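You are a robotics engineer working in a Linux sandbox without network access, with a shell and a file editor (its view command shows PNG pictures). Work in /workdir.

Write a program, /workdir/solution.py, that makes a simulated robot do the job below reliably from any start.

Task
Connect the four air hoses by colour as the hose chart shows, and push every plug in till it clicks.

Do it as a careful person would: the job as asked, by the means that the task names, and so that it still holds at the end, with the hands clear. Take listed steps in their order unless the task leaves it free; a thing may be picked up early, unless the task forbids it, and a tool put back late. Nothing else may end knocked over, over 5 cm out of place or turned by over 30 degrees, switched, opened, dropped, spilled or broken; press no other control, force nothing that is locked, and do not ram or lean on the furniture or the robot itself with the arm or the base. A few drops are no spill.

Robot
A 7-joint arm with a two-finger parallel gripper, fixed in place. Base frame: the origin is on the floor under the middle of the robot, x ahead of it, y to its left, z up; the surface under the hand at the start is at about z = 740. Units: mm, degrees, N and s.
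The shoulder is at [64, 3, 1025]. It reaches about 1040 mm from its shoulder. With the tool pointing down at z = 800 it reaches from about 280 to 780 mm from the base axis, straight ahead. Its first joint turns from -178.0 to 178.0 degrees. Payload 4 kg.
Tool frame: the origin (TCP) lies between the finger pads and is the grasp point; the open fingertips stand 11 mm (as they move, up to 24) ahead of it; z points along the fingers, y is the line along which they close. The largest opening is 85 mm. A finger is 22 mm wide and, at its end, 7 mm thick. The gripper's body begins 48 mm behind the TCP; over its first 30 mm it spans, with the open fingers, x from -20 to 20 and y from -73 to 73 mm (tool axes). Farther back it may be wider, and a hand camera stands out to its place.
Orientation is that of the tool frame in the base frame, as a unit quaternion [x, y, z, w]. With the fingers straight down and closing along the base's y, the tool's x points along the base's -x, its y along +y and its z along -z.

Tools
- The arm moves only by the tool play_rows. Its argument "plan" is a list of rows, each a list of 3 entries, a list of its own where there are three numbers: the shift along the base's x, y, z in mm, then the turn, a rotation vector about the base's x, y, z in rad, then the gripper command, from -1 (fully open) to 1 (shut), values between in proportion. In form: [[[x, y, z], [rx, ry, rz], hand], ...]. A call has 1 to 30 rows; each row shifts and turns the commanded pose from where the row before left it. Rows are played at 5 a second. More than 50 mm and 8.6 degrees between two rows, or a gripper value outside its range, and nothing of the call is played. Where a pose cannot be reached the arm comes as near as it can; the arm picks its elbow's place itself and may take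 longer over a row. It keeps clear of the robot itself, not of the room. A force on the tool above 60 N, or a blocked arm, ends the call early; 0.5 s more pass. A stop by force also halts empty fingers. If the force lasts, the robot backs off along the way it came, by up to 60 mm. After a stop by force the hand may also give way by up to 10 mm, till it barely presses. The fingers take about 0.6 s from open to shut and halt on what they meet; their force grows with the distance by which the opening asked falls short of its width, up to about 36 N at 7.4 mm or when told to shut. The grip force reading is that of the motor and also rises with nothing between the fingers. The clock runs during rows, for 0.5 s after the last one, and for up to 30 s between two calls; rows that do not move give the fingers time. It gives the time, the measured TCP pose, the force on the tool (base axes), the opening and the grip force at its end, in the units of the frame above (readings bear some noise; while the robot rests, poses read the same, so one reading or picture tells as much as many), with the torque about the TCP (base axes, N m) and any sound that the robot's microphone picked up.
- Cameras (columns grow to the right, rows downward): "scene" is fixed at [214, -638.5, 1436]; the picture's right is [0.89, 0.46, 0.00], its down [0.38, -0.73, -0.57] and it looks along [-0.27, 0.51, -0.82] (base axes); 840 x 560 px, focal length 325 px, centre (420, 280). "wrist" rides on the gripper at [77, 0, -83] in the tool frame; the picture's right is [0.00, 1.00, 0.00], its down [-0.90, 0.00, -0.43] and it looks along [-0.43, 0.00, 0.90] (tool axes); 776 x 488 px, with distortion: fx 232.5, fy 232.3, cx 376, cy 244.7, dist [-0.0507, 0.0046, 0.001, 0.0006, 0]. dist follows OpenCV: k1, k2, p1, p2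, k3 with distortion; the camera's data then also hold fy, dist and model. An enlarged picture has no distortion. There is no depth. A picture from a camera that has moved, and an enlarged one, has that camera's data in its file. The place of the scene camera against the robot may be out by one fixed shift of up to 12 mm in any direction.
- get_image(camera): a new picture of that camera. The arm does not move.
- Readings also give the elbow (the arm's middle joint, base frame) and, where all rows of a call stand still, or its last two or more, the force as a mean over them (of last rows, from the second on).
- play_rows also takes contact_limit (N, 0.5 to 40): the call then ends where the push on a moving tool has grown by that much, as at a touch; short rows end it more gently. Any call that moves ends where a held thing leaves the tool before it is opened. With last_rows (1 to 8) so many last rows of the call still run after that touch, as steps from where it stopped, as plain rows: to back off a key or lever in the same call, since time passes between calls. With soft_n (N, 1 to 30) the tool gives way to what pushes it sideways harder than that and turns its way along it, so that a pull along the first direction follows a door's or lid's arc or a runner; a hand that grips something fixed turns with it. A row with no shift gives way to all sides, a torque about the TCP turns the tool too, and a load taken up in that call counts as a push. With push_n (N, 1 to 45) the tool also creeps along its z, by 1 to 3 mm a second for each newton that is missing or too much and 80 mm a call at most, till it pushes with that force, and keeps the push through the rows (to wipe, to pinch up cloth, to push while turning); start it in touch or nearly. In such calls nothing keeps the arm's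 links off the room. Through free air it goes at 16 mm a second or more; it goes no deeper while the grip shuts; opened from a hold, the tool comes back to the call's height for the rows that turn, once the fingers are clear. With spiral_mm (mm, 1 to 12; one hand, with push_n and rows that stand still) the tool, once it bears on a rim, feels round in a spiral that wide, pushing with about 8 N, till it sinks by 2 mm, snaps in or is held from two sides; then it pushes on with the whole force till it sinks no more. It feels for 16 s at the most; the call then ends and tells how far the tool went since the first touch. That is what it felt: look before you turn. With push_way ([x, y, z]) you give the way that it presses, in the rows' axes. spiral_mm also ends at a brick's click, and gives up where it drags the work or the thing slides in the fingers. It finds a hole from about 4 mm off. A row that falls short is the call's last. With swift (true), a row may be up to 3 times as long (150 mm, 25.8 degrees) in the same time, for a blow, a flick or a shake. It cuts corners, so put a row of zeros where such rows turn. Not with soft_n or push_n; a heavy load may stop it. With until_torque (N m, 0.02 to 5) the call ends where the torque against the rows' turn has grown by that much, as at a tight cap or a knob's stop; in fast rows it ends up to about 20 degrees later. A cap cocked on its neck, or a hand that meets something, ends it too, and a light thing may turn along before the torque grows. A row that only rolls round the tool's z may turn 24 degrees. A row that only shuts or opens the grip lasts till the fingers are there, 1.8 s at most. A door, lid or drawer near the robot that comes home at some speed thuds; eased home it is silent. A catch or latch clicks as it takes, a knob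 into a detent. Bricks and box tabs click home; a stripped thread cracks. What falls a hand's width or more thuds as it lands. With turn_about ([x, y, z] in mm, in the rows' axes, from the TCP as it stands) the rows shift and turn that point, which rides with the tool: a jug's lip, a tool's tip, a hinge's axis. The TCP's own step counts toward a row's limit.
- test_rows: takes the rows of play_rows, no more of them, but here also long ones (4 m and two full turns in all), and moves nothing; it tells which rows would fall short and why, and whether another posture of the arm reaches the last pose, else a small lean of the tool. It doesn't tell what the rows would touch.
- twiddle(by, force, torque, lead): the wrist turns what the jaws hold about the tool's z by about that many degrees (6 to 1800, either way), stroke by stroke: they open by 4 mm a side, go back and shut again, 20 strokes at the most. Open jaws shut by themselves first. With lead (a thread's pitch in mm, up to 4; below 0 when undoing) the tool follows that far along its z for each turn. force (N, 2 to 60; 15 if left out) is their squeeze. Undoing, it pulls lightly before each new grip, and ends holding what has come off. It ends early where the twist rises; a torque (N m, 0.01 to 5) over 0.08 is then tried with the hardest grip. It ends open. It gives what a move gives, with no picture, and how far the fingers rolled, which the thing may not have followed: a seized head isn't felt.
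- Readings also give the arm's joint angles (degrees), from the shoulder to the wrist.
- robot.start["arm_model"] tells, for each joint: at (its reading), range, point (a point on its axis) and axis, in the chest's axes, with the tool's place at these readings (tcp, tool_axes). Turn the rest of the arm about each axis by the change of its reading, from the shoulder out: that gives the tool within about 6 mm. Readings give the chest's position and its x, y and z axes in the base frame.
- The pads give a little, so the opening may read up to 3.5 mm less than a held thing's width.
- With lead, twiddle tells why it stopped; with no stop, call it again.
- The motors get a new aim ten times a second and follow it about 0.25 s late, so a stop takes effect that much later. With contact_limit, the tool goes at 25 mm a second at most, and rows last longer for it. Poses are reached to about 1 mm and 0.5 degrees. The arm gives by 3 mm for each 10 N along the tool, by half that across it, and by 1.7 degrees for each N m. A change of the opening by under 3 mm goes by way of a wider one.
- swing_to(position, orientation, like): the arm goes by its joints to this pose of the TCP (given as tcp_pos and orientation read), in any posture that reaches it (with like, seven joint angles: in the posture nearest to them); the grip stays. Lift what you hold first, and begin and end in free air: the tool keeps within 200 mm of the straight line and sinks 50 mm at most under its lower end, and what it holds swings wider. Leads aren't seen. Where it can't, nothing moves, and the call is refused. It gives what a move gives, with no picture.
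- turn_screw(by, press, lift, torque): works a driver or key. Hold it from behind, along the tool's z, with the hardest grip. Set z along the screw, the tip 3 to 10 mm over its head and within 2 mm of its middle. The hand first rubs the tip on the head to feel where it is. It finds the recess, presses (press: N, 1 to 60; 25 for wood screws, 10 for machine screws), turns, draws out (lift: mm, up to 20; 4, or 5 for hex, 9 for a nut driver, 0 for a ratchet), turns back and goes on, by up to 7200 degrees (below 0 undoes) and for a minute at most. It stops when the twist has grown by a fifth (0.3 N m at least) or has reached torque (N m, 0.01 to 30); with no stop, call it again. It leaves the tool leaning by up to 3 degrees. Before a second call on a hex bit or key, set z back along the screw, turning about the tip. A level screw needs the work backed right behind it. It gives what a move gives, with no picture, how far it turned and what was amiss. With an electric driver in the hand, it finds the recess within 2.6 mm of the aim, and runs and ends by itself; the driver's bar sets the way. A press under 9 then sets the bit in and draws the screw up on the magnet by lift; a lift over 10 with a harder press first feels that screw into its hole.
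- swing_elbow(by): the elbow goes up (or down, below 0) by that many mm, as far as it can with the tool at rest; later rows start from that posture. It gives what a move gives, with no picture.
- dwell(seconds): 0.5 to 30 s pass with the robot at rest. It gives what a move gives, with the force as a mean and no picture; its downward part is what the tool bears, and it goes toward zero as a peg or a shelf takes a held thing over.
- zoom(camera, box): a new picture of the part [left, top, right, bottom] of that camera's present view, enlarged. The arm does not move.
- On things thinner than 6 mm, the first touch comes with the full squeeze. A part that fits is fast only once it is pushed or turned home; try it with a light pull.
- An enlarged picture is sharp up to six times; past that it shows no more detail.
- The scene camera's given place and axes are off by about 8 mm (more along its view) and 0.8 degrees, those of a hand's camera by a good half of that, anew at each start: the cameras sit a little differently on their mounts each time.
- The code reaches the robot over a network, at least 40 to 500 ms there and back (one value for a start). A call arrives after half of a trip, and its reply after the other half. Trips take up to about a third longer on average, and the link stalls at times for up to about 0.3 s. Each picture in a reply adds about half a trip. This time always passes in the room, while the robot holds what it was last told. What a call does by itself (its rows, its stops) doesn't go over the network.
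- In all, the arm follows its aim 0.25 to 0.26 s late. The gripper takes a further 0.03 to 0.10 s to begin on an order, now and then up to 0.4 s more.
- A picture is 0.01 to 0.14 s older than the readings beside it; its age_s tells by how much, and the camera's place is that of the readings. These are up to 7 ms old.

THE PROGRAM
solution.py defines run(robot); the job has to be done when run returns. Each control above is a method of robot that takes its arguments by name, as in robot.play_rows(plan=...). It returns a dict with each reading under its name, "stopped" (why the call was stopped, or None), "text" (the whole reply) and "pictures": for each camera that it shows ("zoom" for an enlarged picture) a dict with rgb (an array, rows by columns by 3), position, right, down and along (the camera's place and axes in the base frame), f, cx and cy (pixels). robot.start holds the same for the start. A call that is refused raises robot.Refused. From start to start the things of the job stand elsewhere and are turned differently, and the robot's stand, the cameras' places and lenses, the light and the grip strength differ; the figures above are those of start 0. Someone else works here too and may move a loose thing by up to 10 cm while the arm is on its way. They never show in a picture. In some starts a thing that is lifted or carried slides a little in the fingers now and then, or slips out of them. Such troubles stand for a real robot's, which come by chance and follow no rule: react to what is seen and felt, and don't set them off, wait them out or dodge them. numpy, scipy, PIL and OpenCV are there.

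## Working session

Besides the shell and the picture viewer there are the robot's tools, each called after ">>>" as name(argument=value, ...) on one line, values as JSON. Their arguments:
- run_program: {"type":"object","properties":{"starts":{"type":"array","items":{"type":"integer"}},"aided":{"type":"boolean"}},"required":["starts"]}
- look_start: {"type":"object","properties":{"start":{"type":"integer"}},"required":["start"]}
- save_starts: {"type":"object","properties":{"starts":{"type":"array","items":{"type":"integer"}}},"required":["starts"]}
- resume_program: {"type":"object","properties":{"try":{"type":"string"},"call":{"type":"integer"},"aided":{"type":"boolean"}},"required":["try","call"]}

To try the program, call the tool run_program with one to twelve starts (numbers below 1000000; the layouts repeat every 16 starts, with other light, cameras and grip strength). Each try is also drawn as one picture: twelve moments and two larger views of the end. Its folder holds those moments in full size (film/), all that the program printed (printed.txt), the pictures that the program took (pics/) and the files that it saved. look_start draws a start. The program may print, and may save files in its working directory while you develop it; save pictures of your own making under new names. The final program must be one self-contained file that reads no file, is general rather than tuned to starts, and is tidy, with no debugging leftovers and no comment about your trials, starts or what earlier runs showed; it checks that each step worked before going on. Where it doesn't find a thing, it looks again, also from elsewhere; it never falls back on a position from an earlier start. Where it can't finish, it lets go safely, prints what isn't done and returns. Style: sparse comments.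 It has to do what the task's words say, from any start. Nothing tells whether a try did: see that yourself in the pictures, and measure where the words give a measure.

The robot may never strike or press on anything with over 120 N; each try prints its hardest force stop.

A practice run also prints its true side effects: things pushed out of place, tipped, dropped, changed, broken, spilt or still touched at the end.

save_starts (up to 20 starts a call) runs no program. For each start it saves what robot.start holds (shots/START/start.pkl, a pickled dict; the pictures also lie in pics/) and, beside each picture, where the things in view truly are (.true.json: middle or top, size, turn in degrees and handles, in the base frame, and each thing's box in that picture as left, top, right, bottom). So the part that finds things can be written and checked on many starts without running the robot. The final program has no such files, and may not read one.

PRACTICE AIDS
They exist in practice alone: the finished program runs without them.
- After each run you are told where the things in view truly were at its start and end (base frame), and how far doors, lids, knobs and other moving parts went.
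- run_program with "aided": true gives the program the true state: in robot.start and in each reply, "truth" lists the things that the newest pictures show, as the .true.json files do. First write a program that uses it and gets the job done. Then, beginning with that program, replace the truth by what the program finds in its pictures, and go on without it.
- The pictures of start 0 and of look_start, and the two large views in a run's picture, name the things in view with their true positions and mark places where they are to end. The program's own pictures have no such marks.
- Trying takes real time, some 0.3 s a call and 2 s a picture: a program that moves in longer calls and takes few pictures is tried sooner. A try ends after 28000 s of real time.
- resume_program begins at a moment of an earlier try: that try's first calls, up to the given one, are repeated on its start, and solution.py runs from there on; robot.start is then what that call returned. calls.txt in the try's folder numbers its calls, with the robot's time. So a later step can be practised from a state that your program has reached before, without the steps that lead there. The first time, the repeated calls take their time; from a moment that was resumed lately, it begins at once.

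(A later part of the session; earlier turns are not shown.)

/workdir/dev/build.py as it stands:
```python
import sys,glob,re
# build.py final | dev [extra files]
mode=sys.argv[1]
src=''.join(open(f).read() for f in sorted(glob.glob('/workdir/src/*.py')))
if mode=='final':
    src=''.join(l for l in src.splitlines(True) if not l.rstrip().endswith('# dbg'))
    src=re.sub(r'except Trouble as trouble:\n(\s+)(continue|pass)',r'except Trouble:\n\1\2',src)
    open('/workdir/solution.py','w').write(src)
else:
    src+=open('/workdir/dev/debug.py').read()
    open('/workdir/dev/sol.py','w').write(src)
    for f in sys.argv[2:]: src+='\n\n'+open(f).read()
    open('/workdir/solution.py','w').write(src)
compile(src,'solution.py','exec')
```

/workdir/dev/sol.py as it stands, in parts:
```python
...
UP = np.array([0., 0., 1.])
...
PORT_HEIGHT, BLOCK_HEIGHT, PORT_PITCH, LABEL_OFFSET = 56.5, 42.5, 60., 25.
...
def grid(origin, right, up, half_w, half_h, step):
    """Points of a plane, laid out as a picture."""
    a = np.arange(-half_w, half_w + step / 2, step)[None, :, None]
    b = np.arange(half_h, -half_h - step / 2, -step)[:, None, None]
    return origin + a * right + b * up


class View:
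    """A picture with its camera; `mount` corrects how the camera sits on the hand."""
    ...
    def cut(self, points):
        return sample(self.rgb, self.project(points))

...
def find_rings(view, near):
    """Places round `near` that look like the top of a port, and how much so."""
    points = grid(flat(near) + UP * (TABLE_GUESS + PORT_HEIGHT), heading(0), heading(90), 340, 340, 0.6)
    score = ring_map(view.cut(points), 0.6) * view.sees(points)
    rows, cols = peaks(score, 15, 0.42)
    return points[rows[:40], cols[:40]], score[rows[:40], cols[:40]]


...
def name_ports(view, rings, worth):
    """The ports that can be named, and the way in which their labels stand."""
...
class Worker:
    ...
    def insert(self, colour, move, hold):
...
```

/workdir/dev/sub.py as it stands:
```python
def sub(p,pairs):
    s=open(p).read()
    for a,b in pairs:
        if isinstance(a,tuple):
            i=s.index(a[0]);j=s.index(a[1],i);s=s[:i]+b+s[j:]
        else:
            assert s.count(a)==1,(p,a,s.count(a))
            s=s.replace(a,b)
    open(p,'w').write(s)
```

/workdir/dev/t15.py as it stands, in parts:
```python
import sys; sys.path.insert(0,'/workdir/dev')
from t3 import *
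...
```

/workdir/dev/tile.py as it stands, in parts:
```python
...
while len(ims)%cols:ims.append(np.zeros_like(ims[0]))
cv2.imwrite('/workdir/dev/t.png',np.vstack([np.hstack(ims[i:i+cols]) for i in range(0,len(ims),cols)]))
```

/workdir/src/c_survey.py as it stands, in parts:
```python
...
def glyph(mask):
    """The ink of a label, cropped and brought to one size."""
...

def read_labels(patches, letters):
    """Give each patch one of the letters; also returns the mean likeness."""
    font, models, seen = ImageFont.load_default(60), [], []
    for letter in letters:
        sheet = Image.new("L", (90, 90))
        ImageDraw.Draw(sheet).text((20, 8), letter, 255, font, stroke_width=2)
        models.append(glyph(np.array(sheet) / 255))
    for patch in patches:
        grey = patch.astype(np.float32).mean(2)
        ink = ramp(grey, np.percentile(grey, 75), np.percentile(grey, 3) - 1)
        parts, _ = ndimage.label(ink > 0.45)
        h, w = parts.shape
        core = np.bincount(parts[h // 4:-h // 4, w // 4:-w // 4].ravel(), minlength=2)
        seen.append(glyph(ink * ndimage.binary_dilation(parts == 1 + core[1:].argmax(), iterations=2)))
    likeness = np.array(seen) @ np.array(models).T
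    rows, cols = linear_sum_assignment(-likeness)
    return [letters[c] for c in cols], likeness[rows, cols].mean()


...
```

```bash
cd /workdir; for s in 21 39 32 42 43 45 46 47; do echo == $s; grep -E "aim|renamed|CRASH" runs/027_start$s/log.txt | tr -d "'(),[]" | cut -c1-150; done
```

```text
== 21
7 aim  337.45 -439.8   775.   0 4 0
10 aim   80.38 -519.6   775.   0 3 0
13 aim  520.18 -242.15  775.   0 19 4
15 aim  421.4  -117.44  775.   0 16 8
43 renamed 1234 0.63 1234 0.0 1234 0.59 1234 0.57 4231 0.49 1234 0.43 1234 0.63 1234 0.65 1234 0.63 4231 0.58
43 renamed AB 0.0 AB 0.4 AB 0.0 AB 0.91 AB 0.0 AB 0.92 AB 0.0 AB 0.92 AB 0.0 AB 0.92
43 renamed CD 0.0 CD 0.95 CD 0.46 CD 0.95 CD 0.0 CD 0.93 CD 0.0 CD 0.59 CD 0.0 CD 0.95
== 39
6 aim  551.8  -168.62  775.   0 10 0
9 aim  495.4  -333.02  775.   0 17 4
11 aim  348.17 -311.37  775.   0 21 8
42 renamed 1234 0.65 1234 0.0 1234 0.66 1234 0.64 1234 0.67 1234 0.38 1234 0.64 1234 0.61 1234 0.65 1234 0.4 1234 0.65 4231 0.01
42 renamed AB 0.0 AB 0.93 AB 0.08 AB 0.52 AB 0.0 AB 0.92 AB 0.0 AB 0.92 AB 0.0 AB 0.91 AB 0.0 AB 0.93
42 renamed CD 0.0 CD 0.43 CD 0.0 CD 0.96 CD 0.0 CD 0.95 CD 0.0 DC 0.05 CD 0.0 CD 0.95 CD 0.0 CD 0.33
== 32
7 aim  331.78 -443.32  775.   0 18 4
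10 aim  358.19 -312.09  775.   0 17 6
12 aim  357.66 -315.04  775.   1 17 6
15 aim  357.62 -314.66  775.   2 14 8
42 renamed 1234 0.67 1234 0.0 1234 0.64 1234 0.66 1234 0.63 1234 0.66 1234 0.66 1234 0.63 1234 0.65 4231 0.43
42 renamed AB 0.0 AB 0.32 AB 0.43 AB 0.51 AB 0.0 AB 0.91 AB 0.0 AB 0.9 AB 0.0 AB 0.92
42 renamed CD 0.0 CD 0.41 CD 0.0 CD 0.96 CD 0.0 CD 0.95 CD 0.0 DC -0.28 CD 0.0 CD 0.94
== 42
5 aim  175.44 -507.1   775.   0 10 0
8 aim  357.89 -449.55  775.   0 20 8
37 renamed 1234 0.63 1234 0.0 1234 0.63 1234 0.64 1234 0.64 1234 0.65 1234 0.64 1234 0.64 1234 0.61 4231 0.41
37 renamed AB 0.0 AB 0.34 AB 0.21 AB 0.46 AB 0.0 AB 0.9 AB 0.0 AB 0.92 AB 0.0 AB 0.9
37 renamed CD 0.0 CD 0.36 CD 0.0 CD 0.94 CD 0.0 CD 0.95 CD 0.0 CD -0.12 CD 0.0 CD 0.95
== 43
8 aim 573.84  78.52 775.   0 4 0
10 aim  544.23 -189.02  775.   0 13 0
12 aim  465.08 -339.22  775.   0 16 8
37 renamed 1234 0.65 1234 0.0 1234 0.64 1234 0.68 1234 0.65 1234 0.67 1234 0.52 1234 0.53 1234 0.67 4231 0.62
37 renamed AB 0.0 AB 0.94 AB 0.12 AB 0.53 AB 0.0 AB 0.94 AB 0.88 AB 0.93 AB 0.0 AB 0.93
37 renamed CD 0.0 CD 0.31 CD 0.0 CD 0.96 CD 0.0 CD 0.97 CD 0.45 CD 0.31 CD 0.0 CD 0.96
== 45
4 aim  359.42 -444.01  775.   0 16 8
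28 renamed 1234 0.64 1234 0.0 1234 0.64 1234 0.6 1234 0.63 2134 0.4 1234 0.65 1234 0.63 1234 0.63 1234 0.43
28 renamed AB 0.0 AB 0.14 AB 0.15 AB 0.51 AB 0.0 AB 0.94 AB 0.0 AB 0.93 AB 0.0 AB 0.93
28 renamed CD 0.0 CD 0.97 CD 0.0 CD 0.97 CD 0.0 CD 0.96 CD 0.0 CD -0.18 CD 0.0 CD 0.95
== 46
8 aim  544.83 -187.83  775.   0 6 0
10 aim  509.99 -399.71  775.   0 19 8
38 renamed 1234 0.67 1234 0.0 1234 0.66 1234 0.64 4231 0.52 1234 0.66 1234 0.66 1234 0.63 1234 0.52 1234 0.65
38 renamed AB 0.0 AB 0.2 AB 0.1 AB 0.54 AB 0.0 AB 0.92 AB 0.0 AB 0.91 AB 0.0 AB 0.93
38 renamed CD 0.0 CD 0.97 CD 0.0 CD 0.96 CD 0.0 CD 0.97 CD 0.0 CD -0.07 CD 0.0 CD 0.96
== 47
6 aim  522.66 -237.46  775.   0 18 0
9 aim  408.64 -419.54  775.   0 18 8
36 renamed 1234 0.64 1234 0.0 1234 0.62 1234 0.61 4231 0.54 1234 0.63 4231 0.52 1234 0.63 1234 0.61 4231 0.42
36 renamed AB 0.0 AB 0.5 AB 0.45 AB 0.56 AB 0.0 AB 0.92 AB 0.0 AB 0.91 AB 0.0 AB 0.89
36 renamed CD 0.0 CD 0.95 CD 0.0 CD 0.96 CD 0.0 CD 0.95 CD 0.0 CD 0.45 CD 0.0 CD 0.92
```

```bash
cd /workdir && ls runs/027_start43 | head -30 && head -20 dev/t15.py && cat > dev/t16.py <<'EOF'
import os,sys,glob,pickle
os.environ['OFFLINE']='1'
sys.path.insert(0,'/workdir/dev')
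from sol import *
import sol
rows=[]
for d in sys.argv[1:]:
    f=sorted(glob.glob(d+'/bench_*.pkl'))[-1]
    pic,hand,aim=pickle.load(open(f,'rb'))
    v=View(pic,hand)
    rings,worth=find_rings(v,aim)
    sol.note=lambda *a:None
    ports,back=name_ports(v,rings,worth)
    middles=np.array([ports[n] for n in '1234ABCD'])-back*LABEL_OFFSET-UP*(PORT_HEIGHT-BLOCK_HEIGHT)
    ps=[v.cut(grid(m,np.cross(back,UP),back,9.5,9,0.3)) for m in middles]
    rows.append(np.hstack([cv2.resize(p,(90,90)) for p in ps]))
font=ImageFont.load_default(60);ms=[]
for l in '1234ABCD':
    sheet=Image.new('L',(90,90));ImageDraw.Draw(sheet).text((20,8),l,255,font,stroke_width=2);ms.append(np.dstack([np.array(sheet)]*3))
rows.append(np.hstack(ms))
Image.fromarray(np.vstack(rows)).save('/workdir/dev/t.png')
EOF
python3 dev/t16.py runs/027_start43 runs/027_start21 runs/027_start47
```

```text
bench_008.pkl
bench_010.pkl
bench_012.pkl
calls.txt
film
film.png
log.txt
pics
printed.txt
solution.py
trace.txt
world_037.pkl
import sys; sys.path.insert(0,'/workdir/dev')
from t3 import *
ims=[]
for s in sys.argv[1:]:
    st=pickle.load(open('shots/%s/start.pkl'%s,'rb'));r=Dummy();r.start=st;m=Mover(r)
    v=View(st['pictures']['wrist'],placed(hand_model(m.width),m.pose))
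    sp=yellow_spots(v,m.arm.shoulder);print(s,np.round(m.arm.shoulder),np.round(m.pose.p),[np.round(x[:2]) for x in sp])
    im=v.rgb.copy();y=yellowness(v.rgb)>0.5;im2=im.copy();im2[y]=(255,0,255)
    ims+=[cv2.resize(im,(388,244)),cv2.resize(im2,(388,244))]
while len(ims)%4: ims.append(ims[0]*0)
cv2.imwrite('dev/t.png',np.vstack([np.hstack(ims[i:i+4]) for i in range(0,len(ims),4)])[...,::-1])
```

View /workdir/dev/t.png

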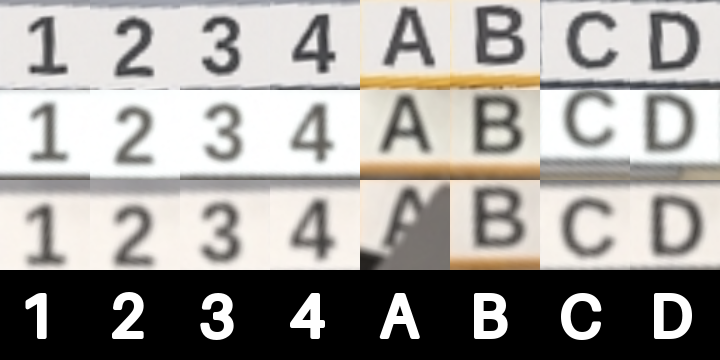

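```bash
cd /workdir && cat > /tmp/e2.py <<'EOF'
import sys; sys.path.insert(0,'/workdir/dev')
from sub import sub
sub('/workdir/src/c_survey.py',[
('''def read_labels(patches, letters):
    """Give each patch one of the letters; also returns the mean likeness."""
    font, models, seen = ImageFont.load_default(60), [], []
    for letter in letters:
        sheet = Image.new("L", (90, 90))
        ImageDraw.Draw(sheet).text((20, 8), letter, 255, font, stroke_width=2)
        models.append(glyph(np.array(sheet) / 255))
''','''@functools.lru_cache(8)
def letter_shapes(letter):
    """Glyphs of a letter; a 1 may stand on a foot or not."""
    sheet = Image.new("L", (90, 90))
    ImageDraw.Draw(sheet).text((20, 8), letter, 255, ImageFont.load_default(60), stroke_width=2)
    shapes = [glyph(np.array(sheet) / 255)]
    if letter == "1":
        left, _, right, bottom = sheet.getbbox()
        ImageDraw.Draw(sheet).rectangle((left, bottom - 8, right + 12, bottom - 1), 255)
        shapes.append(glyph(np.array(sheet) / 255))
    return np.array(shapes)


def read_labels(patches, letters):
    """Give each patch one of the letters; also returns the mean likeness."""
    seen = []
'''),
('''    likeness = np.array(seen) @ np.array(models).T
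''','''    likeness = np.array([[(letter_shapes(letter) @ shape).max() for letter in letters] for shape in seen])
'''),
])
EOF
python3 /tmp/e2.py && python3 dev/build.py dev && cat > dev/t17.py <<'EOF'
import os,sys,glob,pickle
os.environ['OFFLINE']='1'
sys.path.insert(0,'/workdir/dev')
from sol import *
import sol
def n(*a):
    if a[0]=='valve labels': print(''.join(a[1]),a[2],end='; ')
sol.note=n
for f in sorted(glob.glob('runs/02[67]_start*/bench_*.pkl')):
    pic,hand,aim=pickle.load(open(f,'rb'))
    v=View(pic,hand)
    rings,worth=find_rings(v,aim)
    ports,back=name_ports(v,rings,worth)
EOF
python3 dev/t17.py
```

```text
4321 [0.01, 0.9]; 1234 [0.88, 0.24]; 1234 [0.73, 0.09]; 4123 [0.16, 0.58]; 1234 [0.88, 0.06]; 1234 [0.88, 0.17]; 4321 [0.24, 0.91]; 1234 [0.9, 0.14]; 1234 [0.9, 0.28]; 1234 [0.88, 0.27]; 1234 [0.9, 0.04]; 1234 [0.88, 0.18]; 4321 [0.1, 0.92]; 1234 [0.87, -0.04]; 1234 [0.89, 0.01]; 4321 [0.11, 0.9]; 1234 [0.86, 0.06]; 4321 [0.03, 0.87]; 1234 [0.89, 0.05]; 4321 [0.12, 0.89]; 1234 [0.47, 0.08]; 4321 [0.19, 0.68]; 2134 [0.49, 0.08]; 1234 [0.74, 0.07]; 1234 [0.69, 0.18]; 4321 [0.08, 0.9]; 4321 [0.16, 0.86]; 1234 [0.73, 0.08]; 4321 [0.04, 0.89]; 1234 [0.91, 0.13]; 1234 [0.91, 0.02]; 4321 [0.03, 0.9]; 4321 [0.03, 0.9]; 1234 [0.89, 0.06]; 1234 [0.88, 0.04]; 1234 [0.87, 0.23]; 1234 [0.9, 0.08]; 1234 [0.89, 0.05]; 4321 [0.01, 0.88]; 4321 [0.0, 0.9]; 1234 [0.9, 0.01]; 4321 [0.11, 0.9]; 4321 [0.0, 0.91]; 1234 [0.9, 0.08]; 4321 [0.05, 0.91]; 1234 [0.91, 0.15]; 4321 [0.04, 0.88]; 4321 [0.05, 0.89]; 
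```

>>> run_program(starts=[117,122,124,140,114,112,116,120,126,127])

```text
start 117: the program ran to its end; ended at 1346 s after 617 calls; force stops 0; side effects: none; picture: runs/028_start117/film.png
truly, at the start (base frame, mm): blue air hose middle [537.0, 265.0, 743.0]; blue hose plug middle [545.0, 144.0, 747.0], turned 91.0 degrees; blue hose plug middle [588.0, 156.0, 747.0], turned 114.0 degrees; red air hose middle [457.0, 209.0, 743.0]; red hose plug middle [391.0, 109.0, 747.0], turned 94.0 degrees; red hose plug middle [432.0, 91.0, 747.0], turned 62.0 degrees; green air hose middle [508.0, -375.0, 743.0]; green hose plug middle [424.0, -302.0, 747.0], turned 70.0 degrees; green hose plug middle [453.0, -260.0, 747.0], turned 105.0 degrees; black air hose middle [482.0, -481.0, 743.0]; black hose plug middle [440.0, -367.0, 747.0], turned 54.0 degrees; black hose plug middle [498.0, -359.0, 747.0], turned -82.0 degrees
truly, at the end (base frame, mm): blue air hose middle [482.0, -128.0, 828.0]; blue hose plug middle [544.0, -30.0, 807.0], turned 99.0 degrees; blue hose plug middle [384.0, -180.0, 807.0], turned -29.0 degrees; red air hose middle [438.0, -94.0, 821.0]; red hose plug middle [544.0, -89.0, 807.0], turned 41.0 degrees; red hose plug middle [384.0, 5.0, 807.0], turned 157.0 degrees; green air hose middle [479.0, -201.0, 848.0]; green hose plug middle [544.0, -150.0, 807.0], turned -131.0 degrees; green hose plug middle [385.0, -240.0, 807.0], turned -148.0 degrees; black air hose middle [465.0, -154.0, 848.0]; black hose plug middle [544.0, -209.0, 807.0], turned -165.0 degrees; black hose plug middle [384.0, -56.0, 807.0], turned 160.0 degrees; hose chart middle [733.0, -226.0, 873.0], turned -104.0 degrees
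Setback: the fingers met something beside the plug

start 122: the program ran to its end; ended at 1251 s after 540 calls; force stops 0; side effects: none; picture: runs/028_start122/film.png
truly, at the start (base frame, mm): blue air hose middle [804.0, -292.0, 743.0]; blue hose plug middle [687.0, -323.0, 747.0], turned 27.0 degrees; blue hose plug middle [707.0, -363.0, 747.0], turned 26.0 degrees; red air hose middle [680.0, -121.0, 743.0]; red hose plug middle [592.0, -203.0, 747.0], turned 79.0 degrees; red hose plug middle [628.0, -229.0, 747.0], turned 51.0 degrees; green air hose middle [191.0, -509.0, 743.0]; green hose plug middle [268.0, -416.0, 747.0], turned 38.0 degrees; green hose plug middle [296.0, -451.0, 747.0], turned 5.0 degrees; black air hose middle [324.0, -717.0, 743.0]; black hose plug middle [365.0, -604.0, 747.0], turned 57.0 degrees; black hose plug middle [404.0, -627.0, 747.0], turned 24.0 degrees
truly, at the end (base frame, mm): blue air hose middle [519.0, -444.0, 843.0]; blue hose plug middle [392.0, -435.0, 807.0], turned 91.0 degrees; blue hose plug middle [611.0, -441.0, 807.0], turned 20.0 degrees; red air hose middle [496.0, -420.0, 817.0]; red hose plug middle [568.0, -484.0, 807.0], turned 76.0 degrees; red hose plug middle [523.0, -304.0, 807.0], turned 128.0 degrees; green air hose middle [465.0, -451.0, 833.0]; green hose plug middle [526.0, -526.0, 807.0], turned 31.0 degrees; green hose plug middle [349.0, -477.0, 807.0], turned -100.0 degrees; black air hose middle [468.0, -473.0, 863.0]; black hose plug middle [483.0, -569.0, 807.0], turned -14.0 degrees; black hose plug middle [480.0, -346.0, 807.0], turned -128.0 degrees

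start 124: the program ran to its end; ended at 1171 s after 534 calls; force stops 0; side effects: none; picture: runs/028_start124/film.png
truly, at the start (base frame, mm): blue air hose middle [872.0, -208.0, 743.0]; blue hose plug middle [772.0, -275.0, 747.0], turned 46.0 degrees; blue hose plug middle [804.0, -307.0, 747.0], turned 45.0 degrees; red air hose middle [749.0, -59.0, 743.0]; red hose plug middle [669.0, -150.0, 747.0], turned 85.0 degrees; red hose plug middle [708.0, -173.0, 747.0], turned 57.0 degrees; green air hose middle [209.0, -552.0, 743.0]; green hose plug middle [239.0, -435.0, 747.0], turned 63.0 degrees; green hose plug middle [280.0, -454.0, 747.0], turned 30.0 degrees; black air hose middle [288.0, -724.0, 743.0]; black hose plug middle [360.0, -628.0, 747.0], turned 40.0 degrees; black hose plug middle [390.0, -661.0, 747.0], turned 8.0 degrees
truly, at the end (base frame, mm): blue air hose middle [558.0, -394.0, 821.0]; blue hose plug middle [646.0, -406.0, 807.0], turned 91.0 degrees; blue hose plug middle [427.0, -399.0, 807.0], turned -140.0 degrees; red air hose middle [532.0, -385.0, 819.0]; red hose plug middle [604.0, -449.0, 807.0], turned 74.0 degrees; red hose plug middle [558.0, -268.0, 807.0], turned 128.0 degrees; green air hose middle [483.0, -510.0, 812.0]; green hose plug middle [385.0, -441.0, 807.0], turned 70.0 degrees; green hose plug middle [561.0, -491.0, 807.0], turned 20.0 degrees; black air hose middle [510.0, -446.0, 821.0]; black hose plug middle [519.0, -533.0, 807.0], turned -7.0 degrees; black hose plug middle [516.0, -311.0, 807.0], turned -121.0 degrees; hose chart middle [689.0, -636.0, 873.0], turned -137.0 degrees

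start 140: the program ran to its end; ended at 1145 s after 558 calls; force stops 0; side effects: none; picture: runs/028_start140/film.png
truly, at the start (base frame, mm): blue air hose middle [872.0, -208.0, 743.0]; blue hose plug middle [772.0, -275.0, 747.0], turned 46.0 degrees; blue hose plug middle [804.0, -307.0, 747.0], turned 45.0 degrees; red air hose middle [749.0, -59.0, 743.0]; red hose plug middle [669.0, -150.0, 747.0], turned 85.0 degrees; red hose plug middle [708.0, -173.0, 747.0], turned 57.0 degrees; green air hose middle [209.0, -552.0, 743.0]; green hose plug middle [239.0, -435.0, 747.0], turned 63.0 degrees; green hose plug middle [280.0, -454.0, 747.0], turned 30.0 degrees; black air hose middle [288.0, -724.0, 743.0]; black hose plug middle [360.0, -628.0, 747.0], turned 40.0 degrees; black hose plug middle [390.0, -661.0, 747.0], turned 8.0 degrees
truly, at the end (base frame, mm): blue air hose middle [557.0, -397.0, 827.0]; blue hose plug middle [646.0, -406.0, 807.0], turned 81.0 degrees; blue hose plug middle [427.0, -399.0, 807.0], turned 159.0 degrees; red air hose middle [623.0, -359.0, 808.0]; red hose plug middle [558.0, -269.0, 807.0], turned 3.0 degrees; red hose plug middle [604.0, -448.0, 807.0], turned -169.0 degrees; green air hose middle [477.0, -506.0, 811.0]; green hose plug middle [384.0, -442.0, 807.0], turned 102.0 degrees; green hose plug middle [561.0, -491.0, 807.0], turned -52.0 degrees; black air hose middle [502.0, -449.0, 825.0]; black hose plug middle [519.0, -533.0, 807.0], turned 39.0 degrees; black hose plug middle [516.0, -311.0, 807.0], turned -159.0 degrees; hose chart middle [689.0, -636.0, 873.0], turned -137.0 degrees
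Setback: the fingers did not close on the blue end alone

start 114: the program ran to its end; ended at 1676 s after 775 calls; force stops 0; side effects: none; picture: runs/028_start114/film.png
truly, at the start (base frame, mm): blue air hose middle [652.0, -292.0, 743.0]; blue hose plug middle [531.0, -297.0, 747.0], turned 14.0 degrees; blue hose plug middle [542.0, -341.0, 747.0], turned 13.0 degrees; red air hose middle [521.0, -185.0, 743.0]; red hose plug middle [416.0, -244.0, 747.0], turned 66.0 degrees; red hose plug middle [445.0, -279.0, 747.0], turned 34.0 degrees; green air hose middle [81.0, -565.0, 743.0]; green hose plug middle [110.0, -448.0, 747.0], turned 64.0 degrees; green hose plug middle [151.0, -466.0, 747.0], turned 31.0 degrees; black air hose middle [196.0, -708.0, 743.0]; black hose plug middle [247.0, -599.0, 747.0], turned 52.0 degrees; black hose plug middle [284.0, -626.0, 747.0], turned 20.0 degrees
truly, at the end (base frame, mm): blue air hose middle [356.0, -469.0, 844.0]; blue hose plug middle [470.0, -441.0, 807.0], turned 50.0 degrees; blue hose plug middle [250.0, -434.0, 807.0], turned -114.0 degrees; red air hose middle [350.0, -412.0, 822.0]; red hose plug middle [427.0, -484.0, 807.0], turned -2.0 degrees; red hose plug middle [381.0, -303.0, 807.0], turned 139.0 degrees; green air hose middle [302.0, -558.0, 826.0]; green hose plug middle [208.0, -477.0, 807.0], turned 3.0 degrees; green hose plug middle [385.0, -526.0, 807.0], turned -13.0 degrees; black air hose middle [370.0, -445.0, 837.0]; black hose plug middle [339.0, -345.0, 807.0], turned 131.0 degrees; black hose plug middle [342.0, -569.0, 807.0], turned -147.0 degrees
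Setback: the black plug is no longer where it was
Setback: a hose lies right beside the red plug
Setback: the green end was held up on its way
Setback: a hose lies right beside the green plug
Setback: the green plug did not click into port 3
Setback: the black plug did not click into port 4

start 112: the program ran to its end; ended at 1492 s after 712 calls; force stops 0; side effects: none; picture: runs/028_start112/film.png
truly, at the start (base frame, mm): blue air hose middle [580.0, -82.0, 743.0]; blue hose plug middle [516.0, -185.0, 747.0], turned 56.0 degrees; blue hose plug middle [558.0, -201.0, 747.0], turned 77.0 degrees; red air hose middle [586.0, -14.0, 744.0]; red hose plug middle [480.0, -72.0, 747.0], turned 113.0 degrees; red hose plug middle [509.0, -107.0, 747.0], turned -156.0 degrees; green air hose middle [99.0, -559.0, 743.0]; green hose plug middle [89.0, -439.0, 747.0], turned 92.0 degrees; green hose plug middle [133.0, -444.0, 747.0], turned 29.0 degrees; black air hose middle [150.0, -646.0, 752.0]; black hose plug middle [185.0, -531.0, 747.0], turned 160.0 degrees; black hose plug middle [217.0, -548.0, 747.0], turned 152.0 degrees
truly, at the end (base frame, mm): blue air hose middle [392.0, -385.0, 827.0]; blue hose plug middle [505.0, -335.0, 807.0], turned 22.0 degrees; blue hose plug middle [286.0, -328.0, 807.0], turned 151.0 degrees; red air hose middle [490.0, -287.0, 808.0]; red hose plug middle [417.0, -197.0, 807.0], turned 45.0 degrees; red hose plug middle [463.0, -378.0, 807.0], turned -160.0 degrees; green air hose middle [350.0, -338.0, 840.0]; green hose plug middle [420.0, -420.0, 807.0], turned 68.0 degrees; green hose plug middle [243.0, -371.0, 807.0], turned -59.0 degrees; black air hose middle [417.0, -349.0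, 854.0]; black hose plug middle [378.0, -462.0, 807.0], turned -29.0 degrees; black hose plug middle [374.0, -240.0, 807.0], turned -105.0 degrees
Setback: a hose lies right beside the blue plug
Setback: the blue plug did not click into port 1
Pressing the plug in port A again.
Pressing the plug in port B again.

start 116: the program ran to its end; ended at 1250 s after 543 calls; force stops 0; side effects: none; picture: runs/028_start116/film.png
truly, at the start (base frame, mm): blue air hose middle [690.0, -382.0, 743.0]; blue hose plug middle [570.0, -388.0, 747.0], turned 14.0 degrees; blue hose plug middle [580.0, -432.0, 747.0], turned 14.0 degrees; red air hose middle [561.0, -297.0, 743.0]; red hose plug middle [441.0, -306.0, 747.0], turned 41.0 degrees; red hose plug middle [453.0, -349.0, 747.0], turned 13.0 degrees; green air hose middle [-41.0, -688.0, 743.0]; green hose plug middle [38.0, -598.0, 747.0], turned 36.0 degrees; green hose plug middle [66.0, -634.0, 747.0], turned 3.0 degrees; black air hose middle [175.0, -708.0, 743.0]; black hose plug middle [177.0, -588.0, 747.0], turned 76.0 degrees; black hose plug middle [221.0, -597.0, 747.0], turned 44.0 degrees
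truly, at the end (base frame, mm): blue air hose middle [325.0, -513.0, 854.0]; blue hose plug middle [434.0, -477.0, 807.0], turned 79.0 degrees; blue hose plug middle [215.0, -470.0, 807.0], turned -96.0 degrees; red air hose middle [405.0, -423.0, 805.0]; red hose plug middle [346.0, -339.0, 807.0], turned 5.0 degrees; red hose plug middle [392.0, -519.0, 807.0], turned -157.0 degrees; green air hose middle [286.0, -481.0, 834.0]; green hose plug middle [349.0, -562.0, 807.0], turned 21.0 degrees; green hose plug middle [172.0, -512.0, 807.0], turned -48.0 degrees; black air hose middle [347.0, -489.0, 856.0]; black hose plug middle [303.0, -381.0, 807.0], turned 80.0 degrees; black hose plug middle [306.0, -604.0, 807.0], turned 30.0 degrees; hose chart middle [467.0, -749.0, 873.0], turned -148.0 degrees
Setback: the green end slipped in the fingers

start 120: the program ran to its end; ended at 1487 s after 639 calls; force stops 0; side effects: none; picture: runs/028_start120/film.png
truly, at the start (base frame, mm): blue air hose middle [606.0, -189.0, 743.0]; blue hose plug middle [554.0, -298.0, 747.0], turned -151.0 degrees; blue hose plug middle [598.0, -309.0, 747.0], turned 88.0 degrees; red air hose middle [667.0, -109.0, 744.0]; red hose plug middle [545.0, -114.0, 747.0], turned 93.0 degrees; red hose plug middle [560.0, -160.0, 747.0], turned -168.0 degrees; green air hose middle [93.0, -560.0, 743.0]; green hose plug middle [186.0, -483.0, 747.0], turned 27.0 degrees; green hose plug middle [208.0, -523.0, 747.0], turned -6.0 degrees; black air hose middle [175.0, -658.0, 743.0]; black hose plug middle [275.0, -591.0, 747.0], turned 21.0 degrees; black hose plug middle [293.0, -632.0, 747.0], turned -12.0 degrees
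truly, at the end (base frame, mm): blue air hose middle [471.0, -382.0, 876.0]; blue hose plug middle [576.0, -406.0, 807.0], turned 172.0 degrees; blue hose plug middle [356.0, -399.0, 807.0], turned 164.0 degrees; red air hose middle [567.0, -357.0, 824.0]; red hose plug middle [487.0, -269.0, 807.0], turned 41.0 degrees; red hose plug middle [533.0, -449.0, 807.0], turned 170.0 degrees; green air hose middle [408.0, -521.0, 819.0]; green hose plug middle [314.0, -442.0, 807.0], turned 60.0 degrees; green hose plug middle [491.0, -491.0, 807.0], turned -40.0 degrees; black air hose middle [507.0, -411.0, 855.0]; black hose plug middle [448.0, -533.0, 807.0], turned 12.0 degrees; black hose plug middle [445.0, -311.0, 807.0], turned 10.0 degrees
Setback: the fingers met something beside the plug
Setback: swing_to was refused: it found no way there; nothing moved

start 126: the program ran to its end; ended at 1124 s after 545 calls; force stops 0; side effects: none; picture: runs/028_start126/film.png
truly, at the start (base frame, mm): blue air hose middle [809.0, -407.0, 743.0]; blue hose plug middle [689.0, -406.0, 747.0], turned 12.0 degrees; blue hose plug middle [697.0, -450.0, 747.0], turned 11.0 degrees; red air hose middle [728.0, -212.0, 743.0]; red hose plug middle [608.0, -206.0, 747.0], turned 33.0 degrees; red hose plug middle [614.0, -250.0, 747.0], turned 5.0 degrees; green air hose middle [78.0, -586.0, 743.0]; green hose plug middle [181.0, -525.0, 747.0], turned -7.0 degrees; green hose plug middle [197.0, -567.0, 747.0], turned -18.0 degrees; black air hose middle [259.0, -737.0, 743.0]; black hose plug middle [285.0, -619.0, 747.0], turned 65.0 degrees; black hose plug middle [326.0, -637.0, 747.0], turned 32.0 degrees
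truly, at the end (base frame, mm): blue air hose middle [485.0, -453.0, 817.0]; blue hose plug middle [575.0, -477.0, 807.0], turned 11.0 degrees; blue hose plug middle [356.0, -470.0, 807.0], turned -91.0 degrees; red air hose middle [451.0, -451.0, 835.0]; red hose plug middle [533.0, -519.0, 807.0], turned 60.0 degrees; red hose plug middle [487.0, -339.0, 807.0], turned 131.0 degrees; green air hose middle [431.0, -487.0, 831.0]; green hose plug middle [491.0, -562.0, 807.0], turned 22.0 degrees; green hose plug middle [314.0, -512.0, 807.0], turned -48.0 degrees; black air hose middle [407.0, -510.0, 851.0]; black hose plug middle [445.0, -381.0, 807.0], turned 25.0 degrees; black hose plug middle [449.0, -604.0, 808.0], turned -79.0 degrees

start 127: the program ran to its end; ended at 1390 s after 672 calls; force stops 0; side effects: none; picture: runs/028_start127/film.png
truly, at the start (base frame, mm): blue air hose middle [713.0, -291.0, 743.0]; blue hose plug middle [593.0, -296.0, 747.0], turned 14.0 degrees; blue hose plug middle [603.0, -340.0, 747.0], turned 13.0 degrees; red air hose middle [532.0, -104.0, 743.0]; red hose plug middle [447.0, -189.0, 747.0], turned 81.0 degrees; red hose plug middle [484.0, -214.0, 747.0], turned 53.0 degrees; green air hose middle [224.0, -645.0, 744.0]; green hose plug middle [221.0, -525.0, 747.0], turned 154.0 degrees; green hose plug middle [265.0, -532.0, 747.0], turned 174.0 degrees; black air hose middle [257.0, -717.0, 744.0]; black hose plug middle [363.0, -660.0, 747.0], turned -150.0 degrees; black hose plug middle [377.0, -703.0, 747.0], turned 24.0 degrees
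truly, at the end (base frame, mm): blue air hose middle [428.0, -484.0, 835.0]; blue hose plug middle [540.0, -442.0, 807.0], turned 111.0 degrees; blue hose plug middle [321.0, -435.0, 807.0], turned -162.0 degrees; red air hose middle [531.0, -390.0, 823.0]; red hose plug middle [452.0, -303.0, 807.0], turned 34.0 degrees; red hose plug middle [498.0, -484.0, 807.0], turned 172.0 degrees; green air hose middle [357.0, -563.0, 827.0]; green hose plug middle [279.0, -477.0, 807.0], turned -93.0 degrees; green hose plug middle [455.0, -526.0, 807.0], turned -42.0 degrees; black air hose middle [432.0, -468.0, 827.0]; black hose plug middle [413.0, -568.0, 807.0], turned 47.0 degrees; black hose plug middle [410.0, -346.0, 807.0], turned -87.0 degrees
Setback: the fingers met something beside the plug
```

```bash
cd /workdir; ls runs | tail -12; cat dev/brief.py
```

```text
027_start46
027_start47
028_start112
028_start114
028_start116
028_start117
028_start120
028_start122
028_start124
028_start126
028_start127
028_start140
import sys,re
# brief.py dirs[:lo-hi] : condensed log
for d in sys.argv[1:]:
    d,_,rng=d.partition(':');lo,hi=(map(int,rng.split('-')) if rng else (0,9999))
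    print('==',d);out=[]
    for l in open(d+'/log.txt'):
        m=re.match(r'\[(\d+)\]',l)
        if m and not lo<=int(m[1])<=hi: continue
        if re.search(r'labels|chart|hover|touch|\] down .*None|\] width|\] near|calibration|keep failed|\] (shift|direct) ',l): continue
        l=re.sub(r"\{'red.*",'',l.strip());l=re.sub(r'stopped in row \d+: ','',l);l=re.sub(r'; the commanded pose (now lies.*?got|is now the measured one)','',l)
        l=l.replace('the force on the tool changed by as much as was asked','').replace('it sank and bears again, or is held from two sides','SANK').replace('|0.00)',')').replace(' lead 0.0','').replace(',-0|','|').replace(',0|','|').replace(',-0)',')').replace(',0)',')').replace('inspect','I').replace(' flip ','/').replace('lean ','').replace('PLAN ','P ').replace(' cost','').replace('None ','- ').replace('TROUBLE the','!')
        l=re.sub(r' +',' ',l);l=re.sub(r' \([^)]*\|0\.[0-3]\d\)','',l);l=re.sub(r' easy .*','',l)
        if 'SEATED' in l:
            while 'pushed' in out[-1]: out.pop()
            out[-1]+=' OK';continue
        m=re.match(r"\[\d+\] pushed 20 \[(.*?)\].* ([\d.]+)$",l)
        if m and 'P press' in out[-1]: out[-1]+=' dz %.1f'%float(m[1].split()[2]);continue
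        if ' CHECK ' in l:
            t=l.split()[2:];t='%s:%s/%s'%(t[0],t[3],t[2])
            if out and 'CHECK' in out[-1]: out[-1]+=' '+t
            else: out.append(l.split()[0]+' CHECK '+t)
            continue
        m=re.match(r"\[\d+\] stopped \[(.*?)\]",l)
        if m: out[-1]+=' ~%.0f'%sum(float(x)**2 for x in m[1].split())**.5;continue
        if ' P ' in l:
            while out and re.match(r'\[\d+\] I ',out[-1]): out.pop()
        if l.split()[1:2]==['!'] and out: out[-1]+=' '+l.split(' ',1)[1];continue
        out.append(l[:190])
    print('\n'.join(out))
```

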